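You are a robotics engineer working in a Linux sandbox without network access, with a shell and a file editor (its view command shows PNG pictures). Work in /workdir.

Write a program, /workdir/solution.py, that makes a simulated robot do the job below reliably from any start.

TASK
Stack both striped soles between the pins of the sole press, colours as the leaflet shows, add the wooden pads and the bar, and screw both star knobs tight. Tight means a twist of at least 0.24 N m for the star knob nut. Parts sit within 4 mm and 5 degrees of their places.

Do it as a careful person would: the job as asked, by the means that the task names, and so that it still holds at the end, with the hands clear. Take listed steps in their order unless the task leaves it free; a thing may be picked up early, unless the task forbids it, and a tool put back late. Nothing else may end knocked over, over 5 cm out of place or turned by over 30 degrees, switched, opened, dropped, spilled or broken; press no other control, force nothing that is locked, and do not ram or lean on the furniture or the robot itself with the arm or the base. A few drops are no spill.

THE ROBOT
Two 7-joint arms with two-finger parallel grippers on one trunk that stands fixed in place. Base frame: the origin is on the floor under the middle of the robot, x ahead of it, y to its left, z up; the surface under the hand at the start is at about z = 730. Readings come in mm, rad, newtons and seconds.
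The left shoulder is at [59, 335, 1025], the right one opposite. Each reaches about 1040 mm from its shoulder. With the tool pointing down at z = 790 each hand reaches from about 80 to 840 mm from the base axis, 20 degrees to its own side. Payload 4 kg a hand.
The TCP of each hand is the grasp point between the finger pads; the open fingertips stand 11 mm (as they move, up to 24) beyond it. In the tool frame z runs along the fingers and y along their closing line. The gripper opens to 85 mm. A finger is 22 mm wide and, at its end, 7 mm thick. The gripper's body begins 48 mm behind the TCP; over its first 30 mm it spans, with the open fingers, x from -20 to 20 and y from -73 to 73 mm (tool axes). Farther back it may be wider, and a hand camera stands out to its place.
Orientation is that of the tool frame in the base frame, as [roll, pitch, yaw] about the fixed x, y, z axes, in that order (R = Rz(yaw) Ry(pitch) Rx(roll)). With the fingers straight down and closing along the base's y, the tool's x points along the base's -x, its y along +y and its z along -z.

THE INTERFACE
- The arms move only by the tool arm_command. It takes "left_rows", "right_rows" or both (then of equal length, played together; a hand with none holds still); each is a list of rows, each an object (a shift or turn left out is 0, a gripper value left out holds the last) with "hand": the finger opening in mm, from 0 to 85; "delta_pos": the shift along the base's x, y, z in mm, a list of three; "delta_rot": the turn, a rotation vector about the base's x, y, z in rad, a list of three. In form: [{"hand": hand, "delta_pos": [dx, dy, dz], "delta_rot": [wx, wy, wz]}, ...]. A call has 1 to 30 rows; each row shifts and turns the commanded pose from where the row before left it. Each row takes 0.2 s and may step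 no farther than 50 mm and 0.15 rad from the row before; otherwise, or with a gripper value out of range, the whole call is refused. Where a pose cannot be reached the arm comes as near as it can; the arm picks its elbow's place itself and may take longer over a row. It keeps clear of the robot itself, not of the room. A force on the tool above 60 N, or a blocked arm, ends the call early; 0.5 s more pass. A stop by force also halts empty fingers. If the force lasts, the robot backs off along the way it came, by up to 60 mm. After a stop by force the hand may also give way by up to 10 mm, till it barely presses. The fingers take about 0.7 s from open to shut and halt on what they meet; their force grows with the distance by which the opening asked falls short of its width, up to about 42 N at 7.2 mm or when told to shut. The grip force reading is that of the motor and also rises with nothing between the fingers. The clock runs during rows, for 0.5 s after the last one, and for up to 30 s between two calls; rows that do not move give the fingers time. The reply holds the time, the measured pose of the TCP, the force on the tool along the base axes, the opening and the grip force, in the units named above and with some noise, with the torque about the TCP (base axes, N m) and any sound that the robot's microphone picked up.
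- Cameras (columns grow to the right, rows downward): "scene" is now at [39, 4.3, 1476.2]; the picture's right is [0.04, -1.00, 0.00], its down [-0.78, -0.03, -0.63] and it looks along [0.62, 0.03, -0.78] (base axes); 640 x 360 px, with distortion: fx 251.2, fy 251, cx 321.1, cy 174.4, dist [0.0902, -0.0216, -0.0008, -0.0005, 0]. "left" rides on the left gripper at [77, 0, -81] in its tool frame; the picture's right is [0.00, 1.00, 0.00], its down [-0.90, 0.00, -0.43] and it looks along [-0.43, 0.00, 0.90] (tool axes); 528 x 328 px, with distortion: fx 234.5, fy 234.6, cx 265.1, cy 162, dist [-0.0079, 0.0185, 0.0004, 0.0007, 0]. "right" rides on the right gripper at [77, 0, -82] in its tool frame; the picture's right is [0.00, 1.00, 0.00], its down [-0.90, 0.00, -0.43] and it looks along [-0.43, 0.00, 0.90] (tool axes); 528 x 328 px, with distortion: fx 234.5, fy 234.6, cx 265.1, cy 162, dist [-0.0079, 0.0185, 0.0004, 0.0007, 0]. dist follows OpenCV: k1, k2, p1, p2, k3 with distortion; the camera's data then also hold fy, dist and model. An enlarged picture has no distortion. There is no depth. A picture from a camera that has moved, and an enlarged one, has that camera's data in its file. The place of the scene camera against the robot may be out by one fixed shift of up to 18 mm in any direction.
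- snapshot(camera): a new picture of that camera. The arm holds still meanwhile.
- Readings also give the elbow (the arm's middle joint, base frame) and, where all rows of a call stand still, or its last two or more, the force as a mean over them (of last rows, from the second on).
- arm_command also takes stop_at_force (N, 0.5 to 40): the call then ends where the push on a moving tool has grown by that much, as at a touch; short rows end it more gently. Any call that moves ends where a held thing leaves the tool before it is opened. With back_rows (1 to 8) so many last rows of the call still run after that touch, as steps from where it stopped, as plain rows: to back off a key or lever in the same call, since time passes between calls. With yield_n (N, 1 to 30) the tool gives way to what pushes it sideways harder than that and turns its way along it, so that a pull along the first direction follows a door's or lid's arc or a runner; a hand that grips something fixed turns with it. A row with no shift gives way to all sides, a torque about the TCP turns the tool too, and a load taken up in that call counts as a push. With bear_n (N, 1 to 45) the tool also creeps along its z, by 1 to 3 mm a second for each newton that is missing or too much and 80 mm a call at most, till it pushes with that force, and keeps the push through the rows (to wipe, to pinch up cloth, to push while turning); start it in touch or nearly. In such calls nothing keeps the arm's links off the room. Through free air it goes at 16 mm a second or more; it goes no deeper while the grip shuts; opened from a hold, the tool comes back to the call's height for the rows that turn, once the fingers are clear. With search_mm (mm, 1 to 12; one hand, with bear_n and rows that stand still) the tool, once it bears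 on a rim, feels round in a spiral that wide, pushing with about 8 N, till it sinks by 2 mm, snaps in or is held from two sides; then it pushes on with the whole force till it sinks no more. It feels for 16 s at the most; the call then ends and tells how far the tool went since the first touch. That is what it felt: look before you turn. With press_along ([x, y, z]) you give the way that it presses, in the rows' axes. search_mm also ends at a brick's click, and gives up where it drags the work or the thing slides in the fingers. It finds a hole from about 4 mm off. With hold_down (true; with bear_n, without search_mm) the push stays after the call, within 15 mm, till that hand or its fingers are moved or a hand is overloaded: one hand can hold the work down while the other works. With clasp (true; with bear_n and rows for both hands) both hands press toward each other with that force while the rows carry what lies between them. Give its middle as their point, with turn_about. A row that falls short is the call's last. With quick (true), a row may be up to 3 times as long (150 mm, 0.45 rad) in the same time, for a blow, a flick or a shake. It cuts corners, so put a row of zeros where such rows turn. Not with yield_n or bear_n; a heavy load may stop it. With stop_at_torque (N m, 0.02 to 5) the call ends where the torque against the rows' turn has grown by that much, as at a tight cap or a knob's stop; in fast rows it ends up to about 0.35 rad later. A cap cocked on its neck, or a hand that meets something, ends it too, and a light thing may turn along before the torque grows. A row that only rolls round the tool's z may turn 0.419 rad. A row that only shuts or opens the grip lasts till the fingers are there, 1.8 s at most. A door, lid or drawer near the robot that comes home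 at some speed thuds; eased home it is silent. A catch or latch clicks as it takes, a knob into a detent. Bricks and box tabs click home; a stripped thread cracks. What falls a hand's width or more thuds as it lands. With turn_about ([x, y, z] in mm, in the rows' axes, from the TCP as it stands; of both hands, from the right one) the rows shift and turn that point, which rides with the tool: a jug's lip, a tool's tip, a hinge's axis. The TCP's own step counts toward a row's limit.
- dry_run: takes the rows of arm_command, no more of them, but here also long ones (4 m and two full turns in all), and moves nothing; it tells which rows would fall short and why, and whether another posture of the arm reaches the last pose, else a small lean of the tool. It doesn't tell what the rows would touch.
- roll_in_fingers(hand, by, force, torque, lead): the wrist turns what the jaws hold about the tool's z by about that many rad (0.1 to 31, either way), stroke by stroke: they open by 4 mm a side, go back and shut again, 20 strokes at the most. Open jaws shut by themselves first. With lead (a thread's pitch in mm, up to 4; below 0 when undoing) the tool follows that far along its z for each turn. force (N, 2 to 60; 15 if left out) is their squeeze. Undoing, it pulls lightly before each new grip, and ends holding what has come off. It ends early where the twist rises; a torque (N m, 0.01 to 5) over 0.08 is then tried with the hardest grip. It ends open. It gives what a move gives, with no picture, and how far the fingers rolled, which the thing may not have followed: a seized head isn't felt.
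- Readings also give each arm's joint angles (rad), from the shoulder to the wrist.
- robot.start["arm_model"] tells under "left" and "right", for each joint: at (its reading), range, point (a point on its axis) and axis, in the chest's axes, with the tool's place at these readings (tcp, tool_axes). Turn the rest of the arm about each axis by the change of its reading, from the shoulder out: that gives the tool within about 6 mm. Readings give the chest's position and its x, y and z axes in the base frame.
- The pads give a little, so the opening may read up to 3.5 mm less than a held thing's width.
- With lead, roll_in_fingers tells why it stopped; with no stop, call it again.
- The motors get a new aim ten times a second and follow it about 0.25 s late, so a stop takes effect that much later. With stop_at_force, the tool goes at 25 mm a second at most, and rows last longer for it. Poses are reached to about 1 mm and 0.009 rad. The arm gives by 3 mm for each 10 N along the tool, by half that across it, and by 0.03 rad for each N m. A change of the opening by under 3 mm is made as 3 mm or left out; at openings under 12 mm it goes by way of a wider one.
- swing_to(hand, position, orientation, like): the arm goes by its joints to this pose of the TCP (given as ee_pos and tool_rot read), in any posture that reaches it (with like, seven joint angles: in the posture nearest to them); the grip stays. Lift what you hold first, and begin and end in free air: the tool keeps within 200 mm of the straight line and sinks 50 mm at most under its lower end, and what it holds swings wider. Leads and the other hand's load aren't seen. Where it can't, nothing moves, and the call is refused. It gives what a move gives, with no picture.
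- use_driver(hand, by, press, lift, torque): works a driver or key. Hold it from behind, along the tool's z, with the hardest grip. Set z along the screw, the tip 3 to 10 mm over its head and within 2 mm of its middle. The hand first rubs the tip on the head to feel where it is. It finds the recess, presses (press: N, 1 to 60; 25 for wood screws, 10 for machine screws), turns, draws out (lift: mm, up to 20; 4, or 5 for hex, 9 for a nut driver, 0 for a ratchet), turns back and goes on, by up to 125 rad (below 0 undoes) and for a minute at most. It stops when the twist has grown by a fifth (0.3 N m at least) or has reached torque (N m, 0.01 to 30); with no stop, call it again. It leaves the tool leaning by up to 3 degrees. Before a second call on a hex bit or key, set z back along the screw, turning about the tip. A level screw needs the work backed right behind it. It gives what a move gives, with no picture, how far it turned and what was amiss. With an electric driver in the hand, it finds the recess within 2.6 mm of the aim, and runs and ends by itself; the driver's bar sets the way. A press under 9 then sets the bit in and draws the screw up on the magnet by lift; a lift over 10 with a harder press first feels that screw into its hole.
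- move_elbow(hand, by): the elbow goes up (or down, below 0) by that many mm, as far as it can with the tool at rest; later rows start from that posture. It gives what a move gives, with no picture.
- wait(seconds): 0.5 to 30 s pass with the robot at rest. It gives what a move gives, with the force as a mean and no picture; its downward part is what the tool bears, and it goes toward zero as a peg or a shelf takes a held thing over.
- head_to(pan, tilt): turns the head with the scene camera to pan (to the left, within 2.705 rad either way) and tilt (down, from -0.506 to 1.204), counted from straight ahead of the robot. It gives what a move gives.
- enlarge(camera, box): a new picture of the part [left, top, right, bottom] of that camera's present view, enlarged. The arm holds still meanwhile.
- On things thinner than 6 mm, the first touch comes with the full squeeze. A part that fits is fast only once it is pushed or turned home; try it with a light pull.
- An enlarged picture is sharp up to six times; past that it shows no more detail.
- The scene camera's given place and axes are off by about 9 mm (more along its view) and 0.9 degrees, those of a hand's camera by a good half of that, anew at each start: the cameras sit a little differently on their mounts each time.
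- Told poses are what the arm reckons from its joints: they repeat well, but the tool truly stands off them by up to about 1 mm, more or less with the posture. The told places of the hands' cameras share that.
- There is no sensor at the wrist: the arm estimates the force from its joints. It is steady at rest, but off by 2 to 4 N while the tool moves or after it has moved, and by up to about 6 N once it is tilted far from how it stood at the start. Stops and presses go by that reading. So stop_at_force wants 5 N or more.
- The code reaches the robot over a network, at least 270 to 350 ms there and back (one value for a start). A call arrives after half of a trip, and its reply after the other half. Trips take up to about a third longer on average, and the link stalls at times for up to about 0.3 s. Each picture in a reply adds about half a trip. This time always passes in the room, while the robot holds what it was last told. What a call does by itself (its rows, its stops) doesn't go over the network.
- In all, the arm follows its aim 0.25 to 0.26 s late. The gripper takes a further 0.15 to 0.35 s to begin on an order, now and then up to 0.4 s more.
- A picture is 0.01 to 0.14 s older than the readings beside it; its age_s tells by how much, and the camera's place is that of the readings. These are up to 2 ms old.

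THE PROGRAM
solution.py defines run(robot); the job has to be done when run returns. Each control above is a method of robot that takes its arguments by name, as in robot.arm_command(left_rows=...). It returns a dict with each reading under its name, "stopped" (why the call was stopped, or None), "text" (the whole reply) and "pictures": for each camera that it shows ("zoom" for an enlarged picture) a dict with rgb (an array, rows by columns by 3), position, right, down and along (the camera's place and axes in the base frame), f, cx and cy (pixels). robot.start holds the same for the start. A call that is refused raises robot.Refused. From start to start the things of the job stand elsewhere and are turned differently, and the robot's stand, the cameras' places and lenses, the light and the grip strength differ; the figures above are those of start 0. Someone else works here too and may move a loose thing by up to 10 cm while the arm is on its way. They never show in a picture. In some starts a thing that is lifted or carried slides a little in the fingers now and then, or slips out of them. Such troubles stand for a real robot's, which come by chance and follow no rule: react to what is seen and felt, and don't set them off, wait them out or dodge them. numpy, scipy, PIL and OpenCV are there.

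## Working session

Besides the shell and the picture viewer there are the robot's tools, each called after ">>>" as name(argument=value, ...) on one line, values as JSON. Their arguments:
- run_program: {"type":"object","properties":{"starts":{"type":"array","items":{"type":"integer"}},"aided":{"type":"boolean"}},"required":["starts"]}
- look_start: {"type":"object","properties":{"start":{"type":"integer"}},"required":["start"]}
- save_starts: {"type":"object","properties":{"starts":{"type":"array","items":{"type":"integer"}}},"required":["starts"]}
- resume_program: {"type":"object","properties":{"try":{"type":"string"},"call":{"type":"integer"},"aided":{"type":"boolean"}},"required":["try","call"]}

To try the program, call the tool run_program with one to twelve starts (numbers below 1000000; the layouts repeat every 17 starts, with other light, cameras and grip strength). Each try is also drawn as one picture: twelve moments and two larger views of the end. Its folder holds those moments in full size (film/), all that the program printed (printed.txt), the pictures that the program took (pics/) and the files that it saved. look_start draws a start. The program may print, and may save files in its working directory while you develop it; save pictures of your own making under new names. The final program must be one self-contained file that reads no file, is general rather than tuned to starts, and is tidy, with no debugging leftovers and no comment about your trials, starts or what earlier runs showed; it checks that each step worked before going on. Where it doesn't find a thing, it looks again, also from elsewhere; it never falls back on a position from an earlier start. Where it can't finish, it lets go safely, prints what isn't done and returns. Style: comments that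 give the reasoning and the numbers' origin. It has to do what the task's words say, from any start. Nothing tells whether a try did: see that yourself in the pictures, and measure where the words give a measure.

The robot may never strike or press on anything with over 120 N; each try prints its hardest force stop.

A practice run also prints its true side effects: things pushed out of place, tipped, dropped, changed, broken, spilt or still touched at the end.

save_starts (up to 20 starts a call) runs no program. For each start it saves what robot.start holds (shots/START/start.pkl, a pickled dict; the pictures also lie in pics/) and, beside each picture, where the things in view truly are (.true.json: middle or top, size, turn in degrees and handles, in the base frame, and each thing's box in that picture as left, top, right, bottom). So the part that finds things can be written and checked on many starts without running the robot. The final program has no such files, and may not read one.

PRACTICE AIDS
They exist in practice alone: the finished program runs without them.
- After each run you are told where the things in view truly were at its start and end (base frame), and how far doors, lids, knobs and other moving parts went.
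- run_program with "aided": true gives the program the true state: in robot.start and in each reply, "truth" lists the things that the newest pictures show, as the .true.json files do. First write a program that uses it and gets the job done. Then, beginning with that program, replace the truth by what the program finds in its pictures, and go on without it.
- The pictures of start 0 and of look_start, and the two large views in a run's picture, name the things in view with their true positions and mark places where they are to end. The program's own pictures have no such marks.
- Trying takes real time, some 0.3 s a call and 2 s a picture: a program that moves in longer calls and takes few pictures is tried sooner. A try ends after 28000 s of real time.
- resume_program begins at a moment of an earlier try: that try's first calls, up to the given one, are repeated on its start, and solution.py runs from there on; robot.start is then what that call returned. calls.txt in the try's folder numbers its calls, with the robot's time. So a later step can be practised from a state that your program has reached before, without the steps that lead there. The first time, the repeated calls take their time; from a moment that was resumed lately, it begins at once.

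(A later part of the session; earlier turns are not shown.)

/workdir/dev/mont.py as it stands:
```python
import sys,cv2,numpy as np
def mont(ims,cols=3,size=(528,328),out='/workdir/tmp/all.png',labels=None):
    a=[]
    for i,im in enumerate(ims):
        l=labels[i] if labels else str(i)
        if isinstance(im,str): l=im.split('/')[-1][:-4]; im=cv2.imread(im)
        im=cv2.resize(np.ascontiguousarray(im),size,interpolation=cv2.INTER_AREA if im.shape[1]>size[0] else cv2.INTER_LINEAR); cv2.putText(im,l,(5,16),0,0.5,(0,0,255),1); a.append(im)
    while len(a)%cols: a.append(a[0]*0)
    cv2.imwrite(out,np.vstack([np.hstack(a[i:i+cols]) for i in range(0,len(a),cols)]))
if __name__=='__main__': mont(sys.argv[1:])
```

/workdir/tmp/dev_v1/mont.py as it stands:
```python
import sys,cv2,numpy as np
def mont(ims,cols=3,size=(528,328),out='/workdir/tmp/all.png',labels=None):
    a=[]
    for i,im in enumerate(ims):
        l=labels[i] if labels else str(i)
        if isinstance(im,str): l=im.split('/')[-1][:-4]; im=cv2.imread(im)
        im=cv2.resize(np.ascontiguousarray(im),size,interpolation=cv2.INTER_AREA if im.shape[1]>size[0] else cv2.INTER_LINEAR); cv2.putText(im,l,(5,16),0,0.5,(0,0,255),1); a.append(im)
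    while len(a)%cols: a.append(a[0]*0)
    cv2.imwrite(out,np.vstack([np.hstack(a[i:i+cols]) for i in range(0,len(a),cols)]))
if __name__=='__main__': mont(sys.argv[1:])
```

```bash
cd /workdir && cat -n dev/d_job.py | sed -n 280,540p; cat dev/e_debug.py
```

```text
   280	
   281	    # ---- placing
   282	
   283	    def look_in_hand(self, hold):
   284	        """Fits the held part, which may have slid from that hold; returns the fit and the new hold."""
   285	        self.check_held()
   286	        arm, part = self.load.arm, self.load.part
   287	        thing = squeezed(part.thing, arm.gap)
   288	        views = [arm.look(around(thing, arm.pose @ inverse(hold), 15))]
   289	        guess = arm.pose @ inverse(hold)
   290	        if thing is BAR:  # its ends are out of the hand camera's view
   291	            views.append(self.scene(arm.press @ self.scene_camera, around(thing, guess, 30)))
   292	        # Between flat pads it can slide and tip about the closing line, but not roll.
   293	        locked = np.cross(hold[:3, 1], [0, 0, 1])
   294	        found = fit(views, thing, guess, HELD, locked=locked)
   295	        if found.support < CLEAR_SUPPORT:
   296	            tips = arm.pose @ shift(z=fingertip(arm.gap))
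   297	            slides = [tips @ shift(x, 0, z) @ turn(y=pitch) @ inverse(tips) @ guess
   298	                      for x, z, pitch in product((-10, 0, 10), (0, 5), np.linspace(-0.3, 0.3, 5))]
   299	            others = best_of(fit(views, thing, slid, HELD, locked=locked) for slid in slides)
   300	            if others.support > found.support + 0.08:
   301	                found = others
   302	        pose = fit(views, thing, found.pose, HELD, reach=2.5, locked=locked).pose
   303	        return Fit(pose, found.support), inverse(pose) @ arm.pose
   304	
   305	    def line_up(self, part, grip):
   306	        """Brings the held part to 5 mm over its pins or studs; returns how it is held."""
   307	        arm, hold, seat = grip.arm, grip.hold, grip.seat
   308	        bottom = seat[2, 3] - part.thing.height
   309	        arm.move(self.over(seat @ hold, bottom), step=25)
   310	        hover = raised(seat, arm.press[2, 3] + part.entry + 5 - bottom)
   311	        for attempt in range(7):
   312	            found, hold = self.look_in_hand(hold)
   313	            if found.support < GOOD_SUPPORT:
   314	                raise Setback("it cannot be made out in the fingers")
   315	            self.load = self.load._replace(hold=hold)
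   316	            aside, height = apart(part.thing, found.pose, hover)
   317	            # The joints stick by half a millimetre; the tapers and chamfers catch 1.6 mm and more.
   318	            if aside < 0.7 + 0.15 * attempt and height < 2.5:
   319	                return hold
   320	            if aside > 3 or tilt_of(found.pose) > 0.05:  # set it right before it goes lower
   321	                arm.move(self.over(seat @ hold, bottom), step=15)
   322	            arm.feel(hover @ hold, step=5)
   323	        raise Setback("it cannot be lined up")
   324	
   325	    def place(self, part, grip):
   326	        arm, seat = grip.arm, grip.seat
   327	        hold = self.line_up(part, grip)
   328	        # If the fingertips reach below the part, they land first; it then drops that little.
   329	        tips = corners_of((-11, -arm.gap / 2, 0), (11, arm.gap / 2, fingertip(arm.gap)))
   330	        below = -part.thing.height - apply(hold, tips)[:, 2].min()
   331	        arm.feel(raised(seat, max(below + 0.5, 0)) @ hold)
   332	        # Foam that catches on a pin turns in the fingers with too little force to be felt.
   333	        caught = arm.press[2, 3] + part.entry - (seat[2, 3] - part.thing.height)
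   334	        found, _ = self.look_in_hand(hold)
   335	        if found.support >= GOOD_SUPPORT and apart(part.thing, found.pose, seat)[1] > 0.7 * caught:
   336	            raise Setback("it does not go down")
   337	        self.let_go(arm, part.thing)
   338	        arm.move(self.over(arm.pose, seat[2, 3] - part.thing.height + 45), step=20)
   339	        part.pose = seat
   340	        self.look_at(arm, part, 25)
   341	        if not self.is_seated(arm, part):
   342	            raise Setback("it does not sit in its place")
   343	
   344	    def let_go(self, arm, thing):
   345	        arm.grip(opening_for(thing))
   346	        self.load = None
   347	        arm.feel(raised(arm.pose, 20), force=15, step=5)
   348	
   349	    @staticmethod
   350	    def is_seated(arm, part):
   351	        aside, height = apart(part.thing, part.pose, arm.press @ part.seat)
   352	        return aside < 3 and height < 4  # the task allows 4 mm
   353	
   354	    # ---- the knobs
   355	
   356	    def set_on_stud(self, part, grip):
   357	        arm, on_thread = grip.arm, raised(grip.seat, THREAD_LENGTH)
   358	        hold = self.line_up(part, grip)
   359	        if arm.feel(on_thread @ hold, step=2) > 3:  # it stands on the stud's rim
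   360	            arm.command([{}] * 3, bear_n=10, search_mm=4)
   361	        arm.command([{}] * 3, bear_n=6)
   362	        if max(apart(KNOB, self.look_in_hand(hold)[0].pose, on_thread)) > 4.5:
   363	            raise Setback("it does not go onto the stud")
   364	        part.pose, self.load = on_thread, None
   365	
   366	    def knob_grip(self, part, heading=0.0):
   367	        """The tool's pose round a knob on its stud, with the wrist so far from its middle."""
   368	        position = apply(part.pose @ KNOB.handle.place, [0, 0, fingertip(KNOB.handle.width)])
   369	        return hand_pose(position, 0, 0, part.arm.bearing(hand_pose(position, 0, 0, 0)) + heading)
   370	
   371	    def reach_knob(self, part):
   372	        arm, grip = part.arm, self.knob_grip(part)
   373	        if distance(arm.pose, grip) > 5:
   374	            self.park(but=arm)
   375	            arm.move(raised(grip, 40), opening=opening_for(KNOB))
   376	            if arm.feel(grip) > 3:
   377	                raise Setback("the fingers met something")
   378	
   379	    @staticmethod
   380	    def see_knob(part):
   381	        seat = part.arm.press @ part.seat
   382	        view = part.arm.look(around(KNOB, part.pose, 20))
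   383	        found = seek(view, KNOB, [seat, raised(seat, THREAD_LENGTH)], 10, LYING)
   384	        if found.support < GOOD_SUPPORT:
   385	            raise Setback("it cannot be made out on its stud")
   386	        return found.pose
   387	
   388	    def leave_knob(self, part):
   389	        """Lets go and looks; returns how far the knob stands over its place."""
   390	        arm = part.arm
   391	        self.let_go(arm, KNOB)
   392	        height = (self.see_knob(part) - arm.press @ part.seat)[2, 3]
   393	        arm.rise(arm.pose[2, 3] + 40)
   394	        return height
   395	
   396	    def run_down(self, part):
   397	        """Screws a knob down to half a turn over the bar, and no further.
   398	
   399	        The studs stand outside the pads: a knob that goes on by itself levers the other end of
   400	        the bar up by six times as much, over the thread that the other knob needs.
   401	        """
   402	        seat = part.arm.press @ part.seat
   403	        self.reach_knob(part)
   404	        depth, _ = part.arm.screw(part.pose[2, 3] - seat[2, 3] - STUD_PITCH / 2)
   405	        part.pose = raised(part.pose, -depth)
   406	        height = self.leave_knob(part)
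   407	        if height > 4:  # the picture gives it to 2 mm
   408	            part.pose = raised(seat, height - 2)
   409	            raise Setback("it has not gone down the thread")
   410	
   411	    def try_knob(self, part):
   412	        """Twists a knob slowly, with twice what is asked at most; returns its turn and the twist.
   413	
   414	        The reading scatters by 0.1 N m, hence the means. It also holds up to 0.15 N m of the joint's
   415	        own friction, hence the idle steps in the same direction.
   416	        """
   417	        arm = part.arm
   418	
   419	        def step(angle):
   420	            arm.command([{"delta_rot": [0.0, 0.0, -angle]}, {}])
   421	            return arm.twist
   422	
   423	        arm.move(self.knob_grip(part, heading=0.3), opening=opening_for(KNOB))
   424	        idle = np.mean([step(0.02) for _ in range(7)][1:])
   425	        arm.grip(0)
   426	        before = self.see_knob(part)
   427	        twists = [0.0] * 5
   428	        # On a seated knob the twist grows by 0.1 N m for each 0.01 rad: small steps near the end.
   429	        while len(twists) < 25 and np.mean(twists[-5:]) < 2 * TIGHT:
   430	            twists.append(step(0.005 if np.mean(twists[-2:]) > 1.5 * TIGHT else 0.015) - idle)
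   431	        turned = wrapped(yaw_of(before) - yaw_of(self.see_knob(part)), KNOB.period)
   432	        arm.grip(opening_for(KNOB))
   433	        return turned, np.mean(twists[-5:])
   434	
   435	    def tighten(self, part):
   436	        """Screws on till a measured twist no longer turns the knob; returns whether it had to be turned.
   437	
   438	        The wrist's own stop is not proof enough: the reading's scatter sets it off, too.
   439	        """
   440	        part.pose = part.arm.press @ part.seat
   441	        self.reach_knob(part)
   442	        for attempt in range(ATTEMPTS):
   443	            turned, twist = self.try_knob(part)
   444	            if turned < 0.05 and twist > 1.25 * TIGHT:  # the pictures give the turn to 0.01 rad
   445	                break
   446	            if turned > 0.15:
   447	                part.arm.screw(2.0)
   448	        else:
   449	            raise Setback(f"it does not get tight; its twist is {twist:.2f} N m")
   450	        if abs(self.leave_knob(part)) > 4:
   451	            raise Setback("it is not in its place")
   452	        print(f"The {part.name} holds a twist of {twist:.2f} N m.")
   453	        return attempt > 0
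   454	
   455	    # ---- the whole
   456	
   457	    def put_back(self):
   458	        """Lays what a hand holds where it came from, and notes where the part is to be sought."""
   459	        arm, part, home, hold = self.load
   460	        back = raised(home, 1) @ hold
   461	        if arm.holds(part.thing) and distance(arm.pose, back) > 3:
   462	            stuck = arm.feel(self.over(arm.pose, arm.pose[2, 3] - fingertip(arm.gap)), force=25, step=5)
   463	            if not stuck and not arm.command(arm.rows_to(raised(back, arm.pose[2, 3] - back[2, 3]), 25)):
   464	                arm.feel(back, step=4)
   465	        part.pose, part.lost = arm.pose @ inverse(hold), distance(arm.pose, back) > 15
   466	        self.let_go(arm, part.thing)
   467	
   468	    def recover(self):
   469	        """Empties both hands and takes them up."""
   470	        if self.load:
   471	            self.put_back()
   472	        for arm in self.arms:
   473	            if arm.squeezes:
   474	                arm.grip(min(arm.gap + 12, 85))
   475	            arm.rise(TABLE_Z + PLATE_HEIGHT + TRAVEL_HEIGHT + 25)
   476	
   477	    def put_in(self, part):
   478	        if part.lost:
   479	            self.find(part)
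   480	        grip = self.approach(part)
   481	        part.arm = grip.arm
   482	        if part.thing is KNOB:
   483	            self.pick(part, grip)
   484	            self.set_on_stud(part, grip)
   485	        elif not self.is_seated(grip.arm, part):  # it may have fallen into its place
   486	            self.pick(part, grip)
   487	            self.place(part, grip)
   488	
   489	    def persist(self, name, step, *arguments):
   490	        for _ in range(ATTEMPTS):
   491	            try:
   492	                return step(*arguments)
   493	            except Setback as setback:
   494	                print(f"The {name}: {setback}.")
   495	                self.recover()
   496	        raise Failure(f"the {name} failed {ATTEMPTS} times")
   497	
   498	    def add(self, part):
   499	        self.persist(part.name, self.put_in, part)
   500	        if part.thing is KNOB:
   501	            self.persist(part.name, self.run_down, part)
   502	        else:
   503	            part.done = True
   504	
   505	    def do(self):
   506	        self.persist("press", self.find_press)
   507	        self.persist("survey", self.survey, self.parts)
   508	        for part in self.parts:
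   509	            self.add(part)
   510	        # Each knob tips the bar under the other one: take turns till one is found tight as it is.
   511	        left, right = self.parts[-2:]
   512	        for knob, other in ((right, left), (left, right)) * 3:
   513	            knob.done = False
   514	            turned = self.persist(knob.name, self.tighten, knob)
   515	            knob.done = True
   516	            if other.done and not turned:
   517	                break
   518	
   519	
   520	def run(robot):
   521	    job = Job(robot)
   522	    try:
   523	        job.do()
   524	    except (Failure, Setback, robot.Refused) as reason:
   525	        print(f"Stopped: {reason}.")
   526	    try:
   527	        job.recover()
   528	        job.park()
   529	    except (Setback, robot.Refused) as reason:
   530	        print(f"The hands are not parked: {reason}.")
   531	    print("Not done:", ", ".join(part.name for part in job.parts if not part.done) or "nothing")


# ================= DEBUG =================
import pickle, time, traceback
np.set_printoptions(suppress=True, precision=1, linewidth=220)
DBG = dict(fits=[], n=0, truth=None, t=0, calls=0, overlay=0)
def pp(T): return 'None' if T is None else '%s %s' % (T[:3, 3], np.degrees(rotvec(T)).round(2).tolist())
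class Spy:
    def __init__(s, robot): s._r = robot; s.start = robot.start; s.Refused = robot.Refused
    def __getattr__(s, name):
        f = getattr(s._r, name)
        def g(**kw):
            r = f(**kw); DBG['calls'] += 1
            if 't' in r: DBG['t'] = r['t']
            if r.get('truth') is not None and r.get('pictures'): DBG['truth'] = r['truth']
            if r.get('stopped'): print('   STOP call', DBG['calls'], name, r['stopped'])
            if name == 'roll_in_fingers': print('   ROLL', kw, {k: v for k, v in r.items() if not k.startswith(('left', 'right', 'chest', 'text', 'truth', 'pictures', 'head', 'stops'))}, r[kw['hand'] + '_ee_pos'], r[kw['hand'] + '_joint angles'][6])
            extra = {k: v for k, v in r.items() if not k.startswith(('left', 'right', 'chest', 'text', 'truth', 'pictures', 'head', 'stops', 'stopped', 'fingers', 'strokes')) and k != 't' and 'times' not in k}
            if extra and 'taken' not in extra: print('   EXTRA call', DBG['calls'], extra)
            return r
        return g
_fit = fit
def fit(views, thing, guess, spread, reach=6.0, **k):
    f = _fit(views, thing, guess, spread, reach, **k); DBG['fits'].append((views, thing, f)); return f
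def overlay(views, thing, pose, tag):
    for k, v in enumerate(views):
        im = cv2.resize(v.rgb.clip(0, 255).astype(np.uint8)[:, :, ::-1], None, fx=2, fy=2)
        im[cv2.resize(v.free, None, fx=2, fy=2) < .5] //= 2
        if pose is not None:
            for u in (v.project(apply(pose, thing.edges[:, :3])) * 2 + .5): cv2.circle(im, tuple(np.round(u * 16).astype(int).clip(-1e6, 1e6).astype(int).tolist()), 16, (0, 0, 255), -1, cv2.LINE_AA, 4)
        cv2.imwrite('o%03d_%s%s.jpg' % (DBG['calls'], tag, 'abc'[k] if k else ''), im)
def true_near(thing, pose):
    key = {'bar': 'bar', 'knob': 'knob', 'pad': 'pad'}.get(thing.name.split()[-1]) or thing.name.split()[1]
    c = [t for t in DBG['truth'] or [] if key in t['name']]
    if not c or pose is None: return ''
    mid = apply(pose, [0, 0, -thing.height / 2]); t = min(c, key=lambda t: np.linalg.norm(mid - t['centre']))
    return 'err %s true yaw %s tilt %s' % (mid - t['centre'], t.get('yaw'), t.get('tilt'))
def wrap(cls, name, after):
    f = getattr(cls, name)
    def g(self, *a, **k):
        DBG['fits'] = []; t = time.process_time()
        try: r = f(self, *a, **k)
        except Setback: after(self, a, None, time.process_time() - t, True); raise
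        after(self, a, r, time.process_time() - t, False); return r
    setattr(cls, name, g)
def after_look(tag):
    def a(self, args, r, cpu, failed):
        if not DBG['fits']: return
        arm, part = (self.load.arm, self.load.part) if tag == 'hand' else (args[0].arm, args[0]) if tag == 'knob' else args[:2]
        if tag == 'hand': views, thing, f = DBG['fits'][-1]; f = r[0]
        elif failed or tag == 'knob': views, thing, f = max(DBG['fits'], key=lambda x: x[2].support)
        else: views, thing, f = next(x for x in DBG['fits'][::-1] if x[2].pose is part.pose)
        if tag == 'look' and not failed and DBG['fits'][-1][2] is f and len(DBG['fits']) > 2: print('      free', pp(DBG['fits'][-2][2].pose), '%.2f' % DBG['fits'][-2][2].support)
        print('  [%d t%.0f] %s %s%s sup %.2f n%d' % (DBG['calls'], DBG['t'], tag, thing.name, ' FAILED' * failed, f.support, len(DBG['fits'])), pp(f.pose), true_near(thing, f.pose),
              ('| hold %s gap %.1f f %.1f' % (pp(r[1] @ DOWN), arm.gap, arm.reading[arm.name + '_finger_force']) if tag == 'hand' and r is not None else ''), '| seat', difference(arm.press @ part.seat, f.pose)[:3])
        overlay(views, thing, f.pose, tag)
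        if failed or f.support < 0.8:
            pickle.dump(dict(views=[(v.rgb.astype(np.float16), v.pose, v.f, v.centre, v.free > .5) for v in views], name=thing.name, fits=[x[2].pose for x in DBG['fits']], tool=arm.pose, gap=arm.gap), open('v%03d.pkl' % DBG['calls'], 'wb'))
    return a
wrap(Job, 'look_at', after_look('look')); wrap(Job, 'look_in_hand', after_look('hand')); wrap(Job, 'leave_knob', after_look('knob'))
def after_cal(self, a, r, cpu, failed):
    print('CAL', self.name, 'mount err', difference(self.told_mount, self.mount) * [1, 1, 1, 1e3, 1e3, 1e3], 'press', pp(self.press), 'cpu %.1f' % cpu, self.reading[self.name + '_joint angles'])
    by = {}
    for v, th, f in DBG['fits']: by.setdefault(id(v[0]), []).append((v, f))
    for l in by.values():
        v, f = max(l, key=lambda x: x[1].support)
        print('    sup', [round(float(x[1].support), 2) for x in l], '' if failed else difference(self.press, v[0].pose @ inverse(self.told_mount) @ self.mount @ inverse(v[0].pose) @ f.pose) * [1, 1, 1, 1e3, 1e3, 1e3])
wrap(Arm, 'calibrate', after_cal)
def after_survey(self, a, r, cpu, failed):
    print('SURVEY cpu %.1f' % cpu)
    for p in a[0]:
        fs = sorted([round(float(f.support), 2) for v, th, f in DBG['fits'] if th is p.thing], reverse=True)
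        print('   ', p.thing.name, pp(p.pose), fs[:6])
wrap(Job, 'survey', after_survey)
def after_overlook(self, a, r, cpu, failed):
    part = a[0]
    if not DBG['fits']: print('OVERLOOK', part.thing.name, a[1], 'nothing'); return
    views, thing, f = max(DBG['fits'], key=lambda x: x[2].support)
    print('OVERLOOK [%d]' % DBG['calls'], thing.name, a[1], 'sup %.2f n%d' % (f.support, len(DBG['fits'])), pp(f.pose), true_near(thing, f.pose), 'cpu %.1f' % cpu); overlay(views, thing, f.pose, 'over')
wrap(Job, 'overlook', after_overlook)
_try = Job.try_knob
def try_knob(self, part):
    arm = part.arm; log = []; cmd = arm.command; DBG['fits'] = []
    def c(rows, **k): r = cmd(rows, **k); log.append(round(arm.twist, 2)); return r
    arm.command = c
    try: t = _try(self, part)
    finally: del arm.command
    print('   TWIST [%d] %s turned %.3f twist %.2f' % (DBG['calls'], part.name, *t), log[1:8], log[9:-1], ['%.2f' % x[2].support for x in DBG['fits']], true_near(KNOB, part.pose)); return t
Job.try_knob = try_knob
def after_grip(self, a, g, cpu, failed):
    if g: print('GRIP', a[0].thing.name, g.arm.name, 'hold', pp(g.hold @ DOWN), 'roll', np.degrees(rotvec(g.roll)), 'cpu %.1f' % cpu, g.arm.reading[g.arm.name + '_joint angles'])
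wrap(Job, 'choose_grip', after_grip)
_rr = Job.reach_round
def reach_round(arm, goal, height):
    print('      reach', pp(goal @ DOWN), 'aside %.1f' % DBG['aside'][0], 'room %.1f' % DBG['aside'][1]); _rr(arm, goal, height)
Job.reach_round = staticmethod(reach_round)
_mr = most_room
def most_room(boxes, tool, points):
    r = _mr(boxes, tool, points); DBG['aside'] = difference(tool, r[1])[1], r[0]; return r
def save_state(job, name):
    pickle.dump(dict(arms=[{k: v for k, v in a.__dict__.items() if k not in ('robot', 'reading')} for a in job.arms], parts=[(p.pose, p.done, p.lost) for p in job.parts],
                     job={k: v for k, v in job.__dict__.items() if k not in ('robot', 'arms', 'parts', 'load')}, pics=job.robot.start['pictures']), open(name, 'wb'))
_add = Job.add
def add(self, part):
    if part.done: return
    print('== %s at call %d t %.0f' % (part.name, DBG['calls'], DBG['t'])); save_state(self, 's%03d.pkl' % DBG['calls']); _add(self, part)
Job.add = add
_run = run
def run(robot):
    spy = Spy(robot)
    try:
        if RESUME:
            s = pickle.load(open(RESUME, 'rb')); spy.start = dict(robot.start, pictures=s['pics']); DBG['calls'] = int(RESUME[-7:-4])
            def resumed(job):
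                job.__dict__.update(s['job'])
                for a, d in zip(job.arms, s['arms']): a.__dict__.update(d)
                for p, d in zip(job.parts, s['parts']): p.pose, p.done, p.lost = (d + (False,))[:3]
                Job.survey, survey = (lambda j, p: setattr(Job, 'survey', survey)), Job.survey
            Job.find_press = resumed
        _run(spy)
    except Exception: print(traceback.format_exc())

    if 'truth' in robot.start:
        spy.snapshot(camera='scene'); print('FINAL', [(t['name'].split()[0], t['centre'], t.get('yaw'), t.get('tilt')) for t in DBG['truth'] if any(k in t['name'] for k in ('layer', 'pad', 'bar', 'knob'))])
    print('\n'.join(' ' * 199 for _ in range(9)))
    print('END calls', DBG['calls'], 't', DBG['t'], 'cpu', time.process_time())
```

```bash
cd /workdir && ls runs | tail -20; sed -n 1,200p runs/022_start4/printed.txt | cut -c1-260 | sed -n 30,80p; echo; sed -n 36,60p runs/022_start4/calls.txt | cut -c1-330
```

```text
011_start0
012_start0
013_start0
014_start0
015_start1
015_start12
015_start14
015_start5
016_start1
017_start1
018_start12
018_start14
018_start5
019_start12
020_start12
021_start12
022_start12
022_start16
022_start4
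022_start9
    knob [477.6 -26.1 749. ] [0.7, -0.13, -33.25] [0.94, 0.87, 0.87, 0.52, 0.51, 0.46]
== left black layer at call 35 t 85
GRIP left black layer left hold [-23.2   3.4  16.5] [-0.0, 0.0, 3.78] roll [0. 0. 0.] cpu 0.0 [-0.3, 0.19, 0.229, 1.84, -0.049, 1.121, 0.147]
      free [726.3 334.4 747.8] [-1.73, -0.29, -6.69] 0.89
  [37 t101] look left black layer sup 0.91 n3 [726.5 334.2 748.2] [-0.0, -0.0, -6.71] err [ 0.5 -1.8  0.2] true yaw 84.0 tilt 180  | seat [ 76.6 258.   -0.1]
      free [726.  334.4 747.8] [-0.18, 0.05, -6.52] 0.99
  [39 t104] look left black layer sup 0.99 n3 [726.1 334.3 748.2] [-0.0, -0.0, -6.52] err [ 0.1 -1.7  0.2] true yaw 84.0 tilt 180  | seat [ 76.1 258.1  -0.1]
      reach [703.4 340.3 764.7] [-0.0, -0.0, -2.74] aside 0.0 room 5.9
The left black layer: the fingers do not hold it.
GRIP left black layer left hold [-23.2   3.4  16.5] [-0.0, 0.0, 3.78] roll [0. 0. 0.] cpu 0.0 [0.014, 0.951, 0.087, 0.937, -0.079, 1.25, 0.113]
      free [726.  333.8 747.8] [-1.0, -0.7, -5.64] 0.91
  [46 t118] look left black layer sup 0.89 n3 [726.3 333.7 748.2] [-0.0, -0.01, -5.69] err [ 0.3 -1.3  0.2] true yaw 84.0 tilt 180  | seat [ 76.3 257.5  -0.1]
      free [726.2 333.8 747.7] [0.18, -0.03, -5.59] 0.98
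  [48 t120] look left black layer sup 0.98 n3 [726.4 333.8 748.2] [0.0, -0.0, -5.58] err [ 0.4 -1.2  0.2] true yaw 84.0 tilt 180  | seat [ 76.4 257.6  -0.1]
      reach [703.6 339.5 764.7] [0.0, -0.0, -1.8] aside 0.0 room 5.9
The left black layer: the fingers do not hold it.
GRIP left black layer left hold [-23.2   3.4  16.5] [-0.0, 0.0, 3.78] roll [0. 0. 0.] cpu 0.0 [0.021, 0.955, 0.091, 0.932, -0.075, 1.257, 0.084]
      free [726.6 333.4 747.8] [-0.62, -0.63, -4.54] 0.92
  [55 t132] look left black layer sup 0.91 n3 [726.9 333.4 748.2] [-0.0, -0.0, -4.56] err [-0.1 -1.6  0.2] true yaw 86.0 tilt 180  | seat [ 76.9 257.1  -0.1]
      free [726.8 333.2 747.6] [-0.37, 0.05, -4.48] 0.97
  [57 t135] look left black layer sup 0.98 n3 [727.  333.1 748.2] [-0.0, -0.0, -4.49] err [ 0.  -1.9  0.2] true yaw 86.0 tilt 180  | seat [ 77.  256.9  -0.1]
      reach [704.2 338.3 764.7] [-0.0, -0.0, -0.71] aside 0.0 room 5.9
The left black layer: the fingers do not hold it.
GRIP left black layer left hold [-23.2   3.4  16.5] [-0.0, 0.0, 3.78] roll [0. 0. 0.] cpu 0.0 [0.017, 0.958, 0.087, 0.923, -0.077, 1.262, 0.07]
      free [726.8 333.2 748.1] [-1.22, -0.85, -3.6] 0.89
  [64 t147] look left black layer sup 0.88 n3 [727.2 333.1 748.2] [-0.0, -0.01, -3.64] err [ 0.2 -1.9  0.2] true yaw 87.0 tilt 180  | seat [ 77.2 256.8  -0.1]
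      free [727.2 333.2 747.9] [0.2, 0.04, -3.5] 0.99
  [66 t150] look left black layer sup 0.99 n3 [727.2 333.2 748.2] [0.0, -0.0, -3.49] err [ 0.2 -1.8  0.2] true yaw 87.0 tilt 180  | seat [ 77.2 257.   -0.1]
      reach [704.3 338.1 764.7] [0.0, -0.0, 0.29] aside 0.0 room 5.9
The left black layer: the fingers do not hold it.
GRIP left black layer left hold [-23.2   3.4  16.5] [-0.0, 0.0, 3.78] roll [0. 0. 0.] cpu 0.0 [0.019, 0.956, 0.086, 0.925, -0.075, 1.262, 0.051]
      free [727.2 332.6 747.9] [-2.39, -0.68, -2.69] 0.91
  [73 t162] look left black layer sup 0.90 n3 [727.5 332.4 748.2] [-0.0, -0.0, -2.71] err [ 0.5 -1.6  0.2] true yaw 87.0 tilt 180  | seat [ 77.6 256.2  -0.1]
      free [727.2 332.3 747.8] [-0.17, -0.01, -2.59] 0.99
  [75 t164] look left black layer sup 0.98 n3 [727.3 332.2 748.2] [0.0, -0.0, -2.6] err [ 0.3 -1.8  0.2] true yaw 87.0 tilt 180  | seat [ 77.4 256.   -0.1]
      reach [704.3 336.7 764.7] [-0.0, -0.0, 1.18] aside 0.0 room 5.9
The left black layer: the fingers do not hold it.
GRIP left black layer left hold [-23.2   3.4  16.5] [-0.0, 0.0, 3.78] roll [0. 0. 0.] cpu 0.0 [0.03, 0.963, 0.11, 0.909, -0.094, 1.274, 0.035]
      free [728.1 332.8 747.9] [-1.4, -0.67, -1.39] 0.90
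  [82 t179] look left black layer sup 0.89 n3 [728.4 332.7 748.2] [-0.0, -0.0, -1.43] err [ 0.4 -1.3  0.2] true yaw 89.0 tilt 180  | seat [ 78.5 256.5  -0.1]
      free [728.1 332.8 747.8] [-0.1, 0.0, -1.29] 0.99
  [84 t181] look left black layer sup 0.99 n3 [728.3 332.7 748.2] [0.0, -0.0, -1.3] err [ 0.3 -1.3  0.2] true yaw 89.0 tilt 180  | seat [ 78.3 256.5  -0.1]
      reach [705.2 336.7 764.7] [0.0, -0.0, 2.48] aside 0.0 room 5.9
The left black layer: the fingers do not hold it.
GRIP left black layer left hold [-23.2   3.4  16.5] [-0.0, 0.0, 3.78] roll [0. 0. 0.] cpu 0.0 [0.031, 0.963, 0.112, 0.909, -0.091, 1.274, 0.016]
      free [728.1 332.4 748.2] [-1.09, -1.2, -0.77] 0.88
  [91 t194] look left black layer sup 0.87 n3 [728.6 332.4 748.2] [-0.0, -0.01, -0.79] err [-0.4 -1.6  0.2] true yaw 89.0 tilt 180  | seat [ 78.6 256.2  -0.1]
      free [728.6 332.3 747.9] [0.01, -0.03, -0.67] 1.00
  [93 t197] look left black layer sup 1.00 n3 [728.7 332.3 748.2] [0.0, -0.0, -0.67] err [-0.3 -1.7  0.2] true yaw 89.0 tilt 180  | seat [ 78.7 256.1  -0.1]
      reach [705.6 336.  764.7] [0.0, -0.0, 3.11] aside -0.0 room 5.9
The left black layer: the fingers do not hold it.

36 101.3 s arm_command
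37 101.8 s enlarge
38 104.2 s arm_command
39 104.5 s enlarge
40 107.5 s arm_command
41 110.3 s arm_command
42 112.0 s arm_command
43 114.4 s arm_command
44 116.4 s arm_command
45 117.5 s arm_command
46 117.9 s enlarge
47 120.2 s arm_command
48 120.6 s enlarge
49 123.6 s arm_command
50 125.2 s arm_command
51 126.8 s arm_command
52 129.1 s arm_command
53 131.2 s arm_command
54 132.3 s arm_command
55 132.7 s enlarge
56 135.1 s arm_command
57 135.4 s enlarge
58 138.4 s arm_command
59 139.9 s arm_command
60 141.6 s arm_command
```

```bash
cd /workdir && grep -n "== bar" -A70 runs/022_start16/printed.txt | cut -c1-260
```

```text
205:== bar at call 306 t 588
206-GRIP bar right hold [ -0.  -14.4  16. ] [28.71, -28.71, 86.64] roll [-0. -8.  0.] cpu 0.1 [0.262, 0.96, -0.394, 1.07, 0.356, 1.173, -0.709]
207-      free [825.8 -26.1 739.2] [-0.3, 1.03, -6.3] 1.00
208-  [308 t592] look bar sup 0.99 n3 [824.8 -29.6 744.6] [-0.0, 0.0, -6.3] err [-0.2 -0.6  0.6] true yaw -96.0 tilt 0  | seat [175.1  -9.3 -56. ]
209-GRIP bar right hold [ -0.  -14.4  16. ] [28.71, -28.71, 86.64] roll [-0. -8.  0.] cpu 0.1 [-0.002, 1.372, -1.014, 0.429, 0.415, 1.157, 1.297]
210-      free [825.6 -25.6 739.7] [-0.83, 1.34, -6.26] 1.00
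211-  [310 t594] look bar sup 1.00 n3 [824.6 -29.5 744.6] [-0.0, 0.0, -6.18] err [-0.4 -0.5  0.6] true yaw -96.0 tilt 0  | seat [174.9  -9.2 -56. ]
212-      free [825.  -28.7 744.5] [-0.48, -0.42, -6.33] 1.00
213-  [312 t597] look bar sup 1.00 n3 [825.  -29.6 744.6] [-0.0, 0.0, -6.28] err [-0.  -0.6  0.6] true yaw -96.0 tilt 0  | seat [175.3  -9.3 -56. ]
214-      reach [820.7 -43.6 760.4] [20.49, -35.61, 83.04] aside -0.0 room 5.2
215-  [319 t609] hand bar sup 0.66 n32 [648.3 -21.5 841. ] [0.5, 0.27, 0.59] err [-0.7 -2.4 -6. ] true yaw -89.0 tilt 2 | hold [  0.8 -12.8  23. ] [28.49, -28.7, 86.11] gap 26.0 f 39.2 | seat [-1.4 -1.5 40.3]
216-The bar: it cannot be made out in the fingers.
217-GRIP bar right hold [ -0.  -14.4  13.5] [28.71, -28.71, 86.64] roll [-0. -0.  0.] cpu 0.1 [0.005, 1.37, -0.998, 0.421, 0.419, 1.161, 1.272]
218-      free [827.1 -25.7 739.8] [-0.55, 0.63, -6.07] 1.00
219-  [328 t632] look bar sup 1.00 n3 [826.3 -29.1 744.6] [-0.0, 0.0, -6.08] err [-0.7 -0.1  0.6] true yaw -96.0 tilt 0  | seat [176.6  -8.8 -56. ]
220-The bar: the right arm did not arrive (out of reach).
221-GRIP bar right hold [ -0.  -14.4  16. ] [28.71, -28.71, 86.64] roll [-0. -8.  0.] cpu 0.1 [0.035, 1.395, -0.983, 0.305, 0.36, 1.34, 1.248]
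222-      free [826.8 -26.5 742.1] [-0.9, -0.91, -6.1] 1.00
223-  [332 t638] look bar sup 1.00 n3 [826.4 -29.1 744.6] [-0.0, 0.0, -6.03] err [-0.6 -0.1  0.6] true yaw -96.0 tilt 0  | seat [176.7  -8.8 -56. ]
224-      free [826.9 -28.7 743.2] [0.16, -0.83, -6.1] 1.00
225-  [334 t641] look bar sup 1.00 n3 [826.6 -29.5 744.6] [-0.0, 0.0, -6.14] err [-0.4 -0.5  0.6] true yaw -96.0 tilt 0  | seat [177.   -9.2 -56. ]
226-      reach [822.4 -43.6 760.4] [20.54, -35.6, 83.18] aside 0.0 room 5.2
227-  [341 t655] hand bar sup 0.68 n32 [648.4 -20.8 838.8] [-0.0, -0.06, 0.56] err [-0.6 -1.8 -6.2] true yaw -89.0 tilt 5 | hold [  0.9 -13.   24.6] [28.58, -28.98, 85.99] gap 26.4 f 39.6 | seat [-1.3 -0.8 38.2]
228-  [344 t658] hand bar sup 0.67 n32 [649.8 -19.9 838.2] [-0.04, -0.04, 0.1] err [-1.2 -2.  -5.8] true yaw -90.0 tilt 5 | hold [  0.8 -12.9  24.6] [28.52, -28.99, 85.98] gap 26.4 f 39.5 | seat [ 0.1  0.1 37.6]
229-The bar: it cannot be made out in the fingers.
230-GRIP bar right hold [ -0.  -14.4  13.5] [28.71, -28.71, 86.64] roll [-0. -0.  0.] cpu 0.1 [0.016, 1.382, -1.009, 0.389, 0.426, 1.176, 1.279]
231-      free [826.1 -25.2 743.8] [-1.88, -3.59, -5.32] 1.00
232-  [352 t678] look bar sup 1.00 n3 [825.9 -27.8 744.6] [-0.0, 0.0, -5.28] err [-1.1  0.2  0.6] true yaw -95.0 tilt 0  | seat [176.2  -7.5 -56. ]
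233-The bar: the right arm did not arrive (out of reach).
234-GRIP bar right hold [ -0.  -26.4  16. ] [28.71, -28.71, 86.64] roll [-0. -8.  0.] cpu 0.1 [0.042, 1.4, -0.99, 0.288, 0.368, 1.356, 1.264]
235-      free [826.8 -23.8 739.7] [-0.49, 1.39, -5.29] 1.00
236-  [356 t684] look bar sup 1.00 n3 [825.9 -27.7 744.6] [-0.0, 0.0, -5.26] err [-1.1  0.3  0.6] true yaw -95.0 tilt 0  | seat [176.2  -7.3 -56. ]
237-      free [826.8 -26.  742.6] [-0.11, 0.81, -5.24] 1.00
238-  [358 t686] look bar sup 1.00 n3 [826.2 -28.2 744.6] [-0.0, 0.0, -5.23] err [-0.8 -0.2  0.6] true yaw -95.0 tilt 0  | seat [176.5  -7.8 -56. ]
239-      reach [821.1 -54.2 760.4] [20.86, -35.5, 84.05] aside -0.0 room 5.2
240-   STOP call 362 arm_command stopped in row 5 (right hand): the held thing left the tool; the commanded pose is now the measured one
241-The bar: the right arm did not arrive (stopped in row 5 (right hand): the held thing left the tool; the commanded pose is now the measured one).
242-OVERLOOK [366] bar [825.5 -28.3 826.3] sup 1.00 n4 [830.5 -29.7 743.5] [0.38, 2.21, -4.09] err [-0.7  0.4 -0.5] true yaw -94.0 tilt 0 cpu 0.5
243-GRIP bar right hold [ -0.  -26.4  17.8] [28.71, -28.71, 86.64] roll [ -0. -12.   0.] cpu 0.1 [0.278, 1.159, -0.543, 0.417, 0.525, 1.318, -0.112]
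244-      free [831.2 -25.5 738.8] [-0.84, 0.24, -4.13] 1.00
245-  [368 t707] look bar sup 1.00 n3 [830.3 -30.1 744.6] [-0.0, 0.0, -4.04] err [-0.7 -0.1  0.6] true yaw -94.0 tilt 0  | seat [180.6  -9.8 -55.9]
246-  [370 t710] look bar FAILED sup 0.23 n1 [823.6 -36.7 744.4] [3.04, -0.09, -5.13] err [  6.6 -74.3   0.4] true yaw -94.0 tilt 0  | seat [174.  -16.4 -56.2]
247-The bar: it is not where it was.
248-OVERLOOK [373] bar [830.3 -30.1 744.6] sup 0.93 n4 [816.2  36.7 741.7] [1.92, -2.28, -4.34] err [-0.5 -1.1 -2.3] true yaw -94.0 tilt 0 cpu 0.5
249-GRIP bar right hold [ -0.  -14.4  16. ] [28.71, -28.71, 86.64] roll [-0. -8.  0.] cpu 0.1 [0.239, 1.082, -0.506, 0.611, 0.494, 1.169, -0.155]
250-      free [816.9  41.7 740.8] [-1.41, -0.21, -4.28] 0.99
251-  [375 t721] look bar sup 0.99 n3 [816.2  37.6 744.6] [-0.0, 0.0, -4.13] err [-0.8 -0.4  0.6] true yaw -94.0 tilt 0  | seat [166.4  57.9 -56. ]
252-GRIP bar right hold [ -0.  -14.4  17.8] [28.71, -28.71, 86.64] roll [ -0. -12.   0.] cpu 0.1 [0.079, 1.368, -0.965, 0.442, 0.367, 1.075, 1.276]
253-      free [817.5  42.7 738.1] [-1.01, 0.98, -4.27] 0.98
254-  [377 t723] look bar sup 0.99 n3 [816.1  37.7 744.6] [-0.0, 0.0, -4.07] err [-0.9 -0.3  0.6] true yaw -94.0 tilt 0  | seat [166.3  58.  -56. ]
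255-      free [816.   38.7 747.2] [-1.74, 0.94, -4.54] 1.00
256-  [379 t725] look bar sup 1.00 n3 [816.6  37.5 744.6] [-0.0, 0.0, -4.0] err [-0.4 -0.5  0.6] true yaw -94.0 tilt 0  | seat [166.9  57.8 -56. ]
257-      reach [811.6  23.4 762. ] [18.17, -38.34, 86.33] aside -0.0 room 4.5
258-  [386 t738] hand bar sup 0.55 n32 [648.5 -20.6 841.6] [-0.51, 0.23, 0.06] err [-0.5 -2.7 -6.4] true yaw -90.0 tilt 8 | hold [  1.2 -13.5  26.2] [29.3, -29.45, 86.32] gap 26.4 f 39.4 | seat [-1.2 -0.6 41. ]
259-The bar: it cannot be made out in the fingers.
260-GRIP bar right hold [ -0.  -14.4  13.5] [28.71, -28.71, 86.64] roll [-0. -0.  0.] cpu 0.2 [0.073, 1.347, -0.956, 0.508, 0.412, 1.018, 1.255]
261-      free [816.2  41.1 741.7] [-1.14, -1.05, -3.87] 0.96
262-  [395 t759] look bar sup 0.98 n3 [815.8  38.1 744.6] [-0.0, 0.0, -3.71] err [-0.2  0.1  0.6] true yaw -94.0 tilt 0  | seat [166.   58.4 -56. ]
263-The bar: the right arm did not arrive (out of reach).
264-Stopped: the bar failed 8 times.
265-Not done: bar, left knob, right knob
266-FINAL [('black', [650.0, 28.0, 745.0], 91.0, 180), ('orange', [649.0, 28.0, 751.0], 91.0, 180), ('white', [649.0, 28.0, 757.0], 91.0, 180), ('blue', [650.0, 28.0, 763.0], 91.0, 180), ('yellow', [650.0, 27.0, 769.0], 89.0, 180), ('pressure', [650.0, 28.0, 7
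267-                                                                                                                                                                                                       
268-                                                                                                                                                                                                       
269-                                                                                                                                                                                                       
270-                                                                                                                                                                                                       
271-                                                                                                                                                                                                       
272-                                                                                                                                                                                                       
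273-                                                                                                                                                                                                       
274-                                                                                                                                                                                                       
275-                                                                                                                                                                                                       
```

```bash
cd /workdir && cat > solution.py <<'EOF'
def run(robot):
    s = robot.start
    print({k: v for k, v in s.items() if 'finger' in k})
    print(s.get('text'))
    for i in range(3):
        r = robot.wait(seconds=0.5)
        print({k: v for k, v in r.items() if 'finger' in k})
    r = robot.arm_command(left_rows=[{"delta_pos": [0, 0, 5]}] * 4)
    print({k: v for k, v in r.items() if 'finger' in k})
EOF
```

```text
(no output)
```

>>> resume_program(try="022_start4", call=41)

```text
start 4: the program ran to its end; ended at 116 s after 4 calls; force stops 0; side effects: sole black l is still touched; picture: runs/023_start4/film.png
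truly, at the start (base frame, mm): black sole layer middle [726.0, 336.0, 745.0], turned 84.0 degrees; orange sole layer middle [557.0, 443.0, 745.0], turned 84.0 degrees; white sole layer middle [716.0, 248.0, 745.0], turned 84.0 degrees; blue sole layer middle [537.0, 269.0, 745.0], turned 84.0 degrees; yellow sole layer middle [736.0, 423.0, 745.0], turned 84.0 degrees; pressure pad middle [547.0, 356.0, 749.0], turned 84.0 degrees; black sole layer middle [543.0, -303.0, 745.0], turned -82.0 degrees; orange sole layer middle [734.0, -364.0, 745.0], turned -82.0 degrees; white sole layer middle [531.0, -216.0, 745.0], turned -82.0 degrees; blue sole layer middle [722.0, -277.0, 745.0], turned -82.0 degrees; yellow sole layer middle [556.0, -390.0, 745.0], turned -82.0 degrees; pressure pad middle [709.0, -190.0, 749.0], turned -82.0 degrees; press bar middle [775.0, 51.0, 737.0], turned -83.0 degrees; star knob nut middle [500.0, 37.0, 740.0], turned 106.0 degrees; star knob nut middle [478.0, -25.0, 740.0], turned 39.0 degrees; slatted rest middle [637.0, 346.0, 736.0], turned -96.0 degrees
truly, at the end (base frame, mm): black sole layer middle [727.0, 335.0, 764.0], turned 84.0 degrees; orange sole layer middle [557.0, 443.0, 745.0], turned 84.0 degrees; white sole layer middle [716.0, 248.0, 745.0], turned 84.0 degrees; blue sole layer middle [537.0, 269.0, 745.0], turned 84.0 degrees; yellow sole layer middle [736.0, 423.0, 745.0], turned 84.0 degrees; pressure pad middle [547.0, 356.0, 749.0], turned 84.0 degrees; black sole layer middle [543.0, -303.0, 745.0], turned -82.0 degrees; orange sole layer middle [734.0, -364.0, 745.0], turned -82.0 degrees; white sole layer middle [531.0, -216.0, 745.0], turned -82.0 degrees; blue sole layer middle [722.0, -277.0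, 745.0], turned -82.0 degrees; yellow sole layer middle [556.0, -390.0, 745.0], turned -82.0 degrees; pressure pad middle [709.0, -190.0, 749.0], turned -82.0 degrees; press bar middle [775.0, 51.0, 737.0], turned -83.0 degrees; star knob nut middle [500.0, 37.0, 740.0], turned 106.0 degrees; star knob nut middle [478.0, -25.0, 740.0], turned 39.0 degrees; slatted rest middle [637.0, 346.0, 736.0], turned -96.0 degrees
{'left_finger_gap': 32.4, 'left_finger_force': 15.0, 'right_finger_gap': 85.2, 'right_finger_force': 0.0}
t: 110.3
left_ee_pos: [704.4, 340.4, 765.8]
left_tool_rot: [3.136, -0.003, -0.05]
left_force: [0.4, -2.2, 1.7]
left_mean force: [0.75, -1.84, 1.13]
left_ft_torque: [0.34, 0.23, 0.0]
left_finger_gap: 32.4
left_finger_force: 15.0
left_joint angles: [0.014, 1.066, 0.084, 1.012, -0.089, 1.063, 0.122]
left_elbow: [428.1, 329.9, 1228.0]
right_ee_pos: [380.9, -499.6, 991.0]
right_tool_rot: [3.136, 0.002, -0.401]
right_force: [-0.6, 2.4, -0.1]
right_mean force: [-0.74, 2.41, 0.0]
right_ft_torque: [-0.39, -0.07, 0.12]
right_finger_gap: 85.2
right_finger_force: 0.0
right_joint angles: [-1.21, 0.319, -0.934, 1.806, 0.284, 1.159, -0.218]
right_elbow: [97.7, -452.1, 1426.1]
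left joints allow a turn about the tool's z of: [3.316, -3.665]
chest position: [-0.1, -0.1, 1024.9]
chest axes: [[1.0, 0.0, 0.0], [0.0, 1.0, 0.0], [0.0, 0.0, 1.0]]
head pan, tilt: [0.0, 0.901]
{'left_finger_gap': 33.2, 'left_finger_force': 11.5, 'right_finger_gap': 85.2, 'right_finger_force': 0.1}
{'left_finger_gap': 33.2, 'left_finger_force': 12.1, 'right_finger_gap': 85.2, 'right_finger_force': 0.0}
{'left_finger_gap': 33.2, 'left_finger_force': 11.7, 'right_finger_gap': 85.2, 'right_finger_force': 0.0}
{'left_finger_gap': 32.8, 'left_finger_force': 11.0, 'right_finger_gap': 85.2, 'right_finger_force': 0.1}
```

```bash
cd /workdir && cat dev/off.py; ls runs/022_start16/*.pkl | tail -12; ls runs/022_start16/o3[14]*; python dev/mont.py runs/022_start16/o319_hand.jpg runs/022_start16/o319_handb.jpg runs/022_start16/o386_hand.jpg runs/022_start16/o386_handb.jpg
```

```text
import pickle,json,glob,sys,os
sys.path.insert(0,'/workdir/dev')
exec(''.join(open('/workdir/dev/'+f).read() for f in('a_things.py','b_vision.py','c_arm.py','d_job.py')))
from mont import mont
np.set_printoptions(suppress=True,precision=2,linewidth=220)
def pp(T): return 'None' if T is None else '%s %s' % (T[:3, 3].round(1), np.degrees(rotvec(T)).round(2).tolist())
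THINGS={p.thing.name:p.thing for p in parts_in_order()}
def loadv(f):
    d=pickle.load(open(f,'rb')); vs=[]
    for rgb,pose,ff,c,free in d['views']:
        v=View(dict(rgb=rgb.astype(np.float32),f=ff,cx=c[0],cy=c[1]),pose,np.ones(3)); v.free=free.astype(np.float32); vs.append(v)
    d['views']=vs; d['thing']=THINGS[d['name']]; return d
def loadpic(f):
    j=json.load(open(f[:-4]+'.json')); j['rgb']=cv2.imread(f)[:,:,::-1]; return j
def draw(v,thing,pose,s=2,gamma=1):
    im=cv2.resize((255*(v.rgb.clip(0,255)/255)**gamma).astype(np.uint8)[:,:,::-1],None,fx=s,fy=s)
    if pose is not None:
        for u in v.project(apply(pose,thing.edges[:,:3]))*s+(s-1)/2: cv2.circle(im,tuple(np.round(u*16).clip(-1e6,1e6).astype(int).tolist()),16,(0,0,255),-1,cv2.LINE_AA,4)
    return im
runs/022_start16/s220.pkl
runs/022_start16/s240.pkl
runs/022_start16/s262.pkl
runs/022_start16/s284.pkl
runs/022_start16/s306.pkl
runs/022_start16/v054.pkl
runs/022_start16/v084.pkl
runs/022_start16/v319.pkl
runs/022_start16/v341.pkl
runs/022_start16/v344.pkl
runs/022_start16/v370.pkl
runs/022_start16/v386.pkl
runs/022_start16/o310_look.jpg
runs/022_start16/o312_look.jpg
runs/022_start16/o319_hand.jpg
runs/022_start16/o319_handb.jpg
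runs/022_start16/o341_hand.jpg
runs/022_start16/o341_handb.jpg
runs/022_start16/o344_hand.jpg
runs/022_start16/o344_handb.jpg
```

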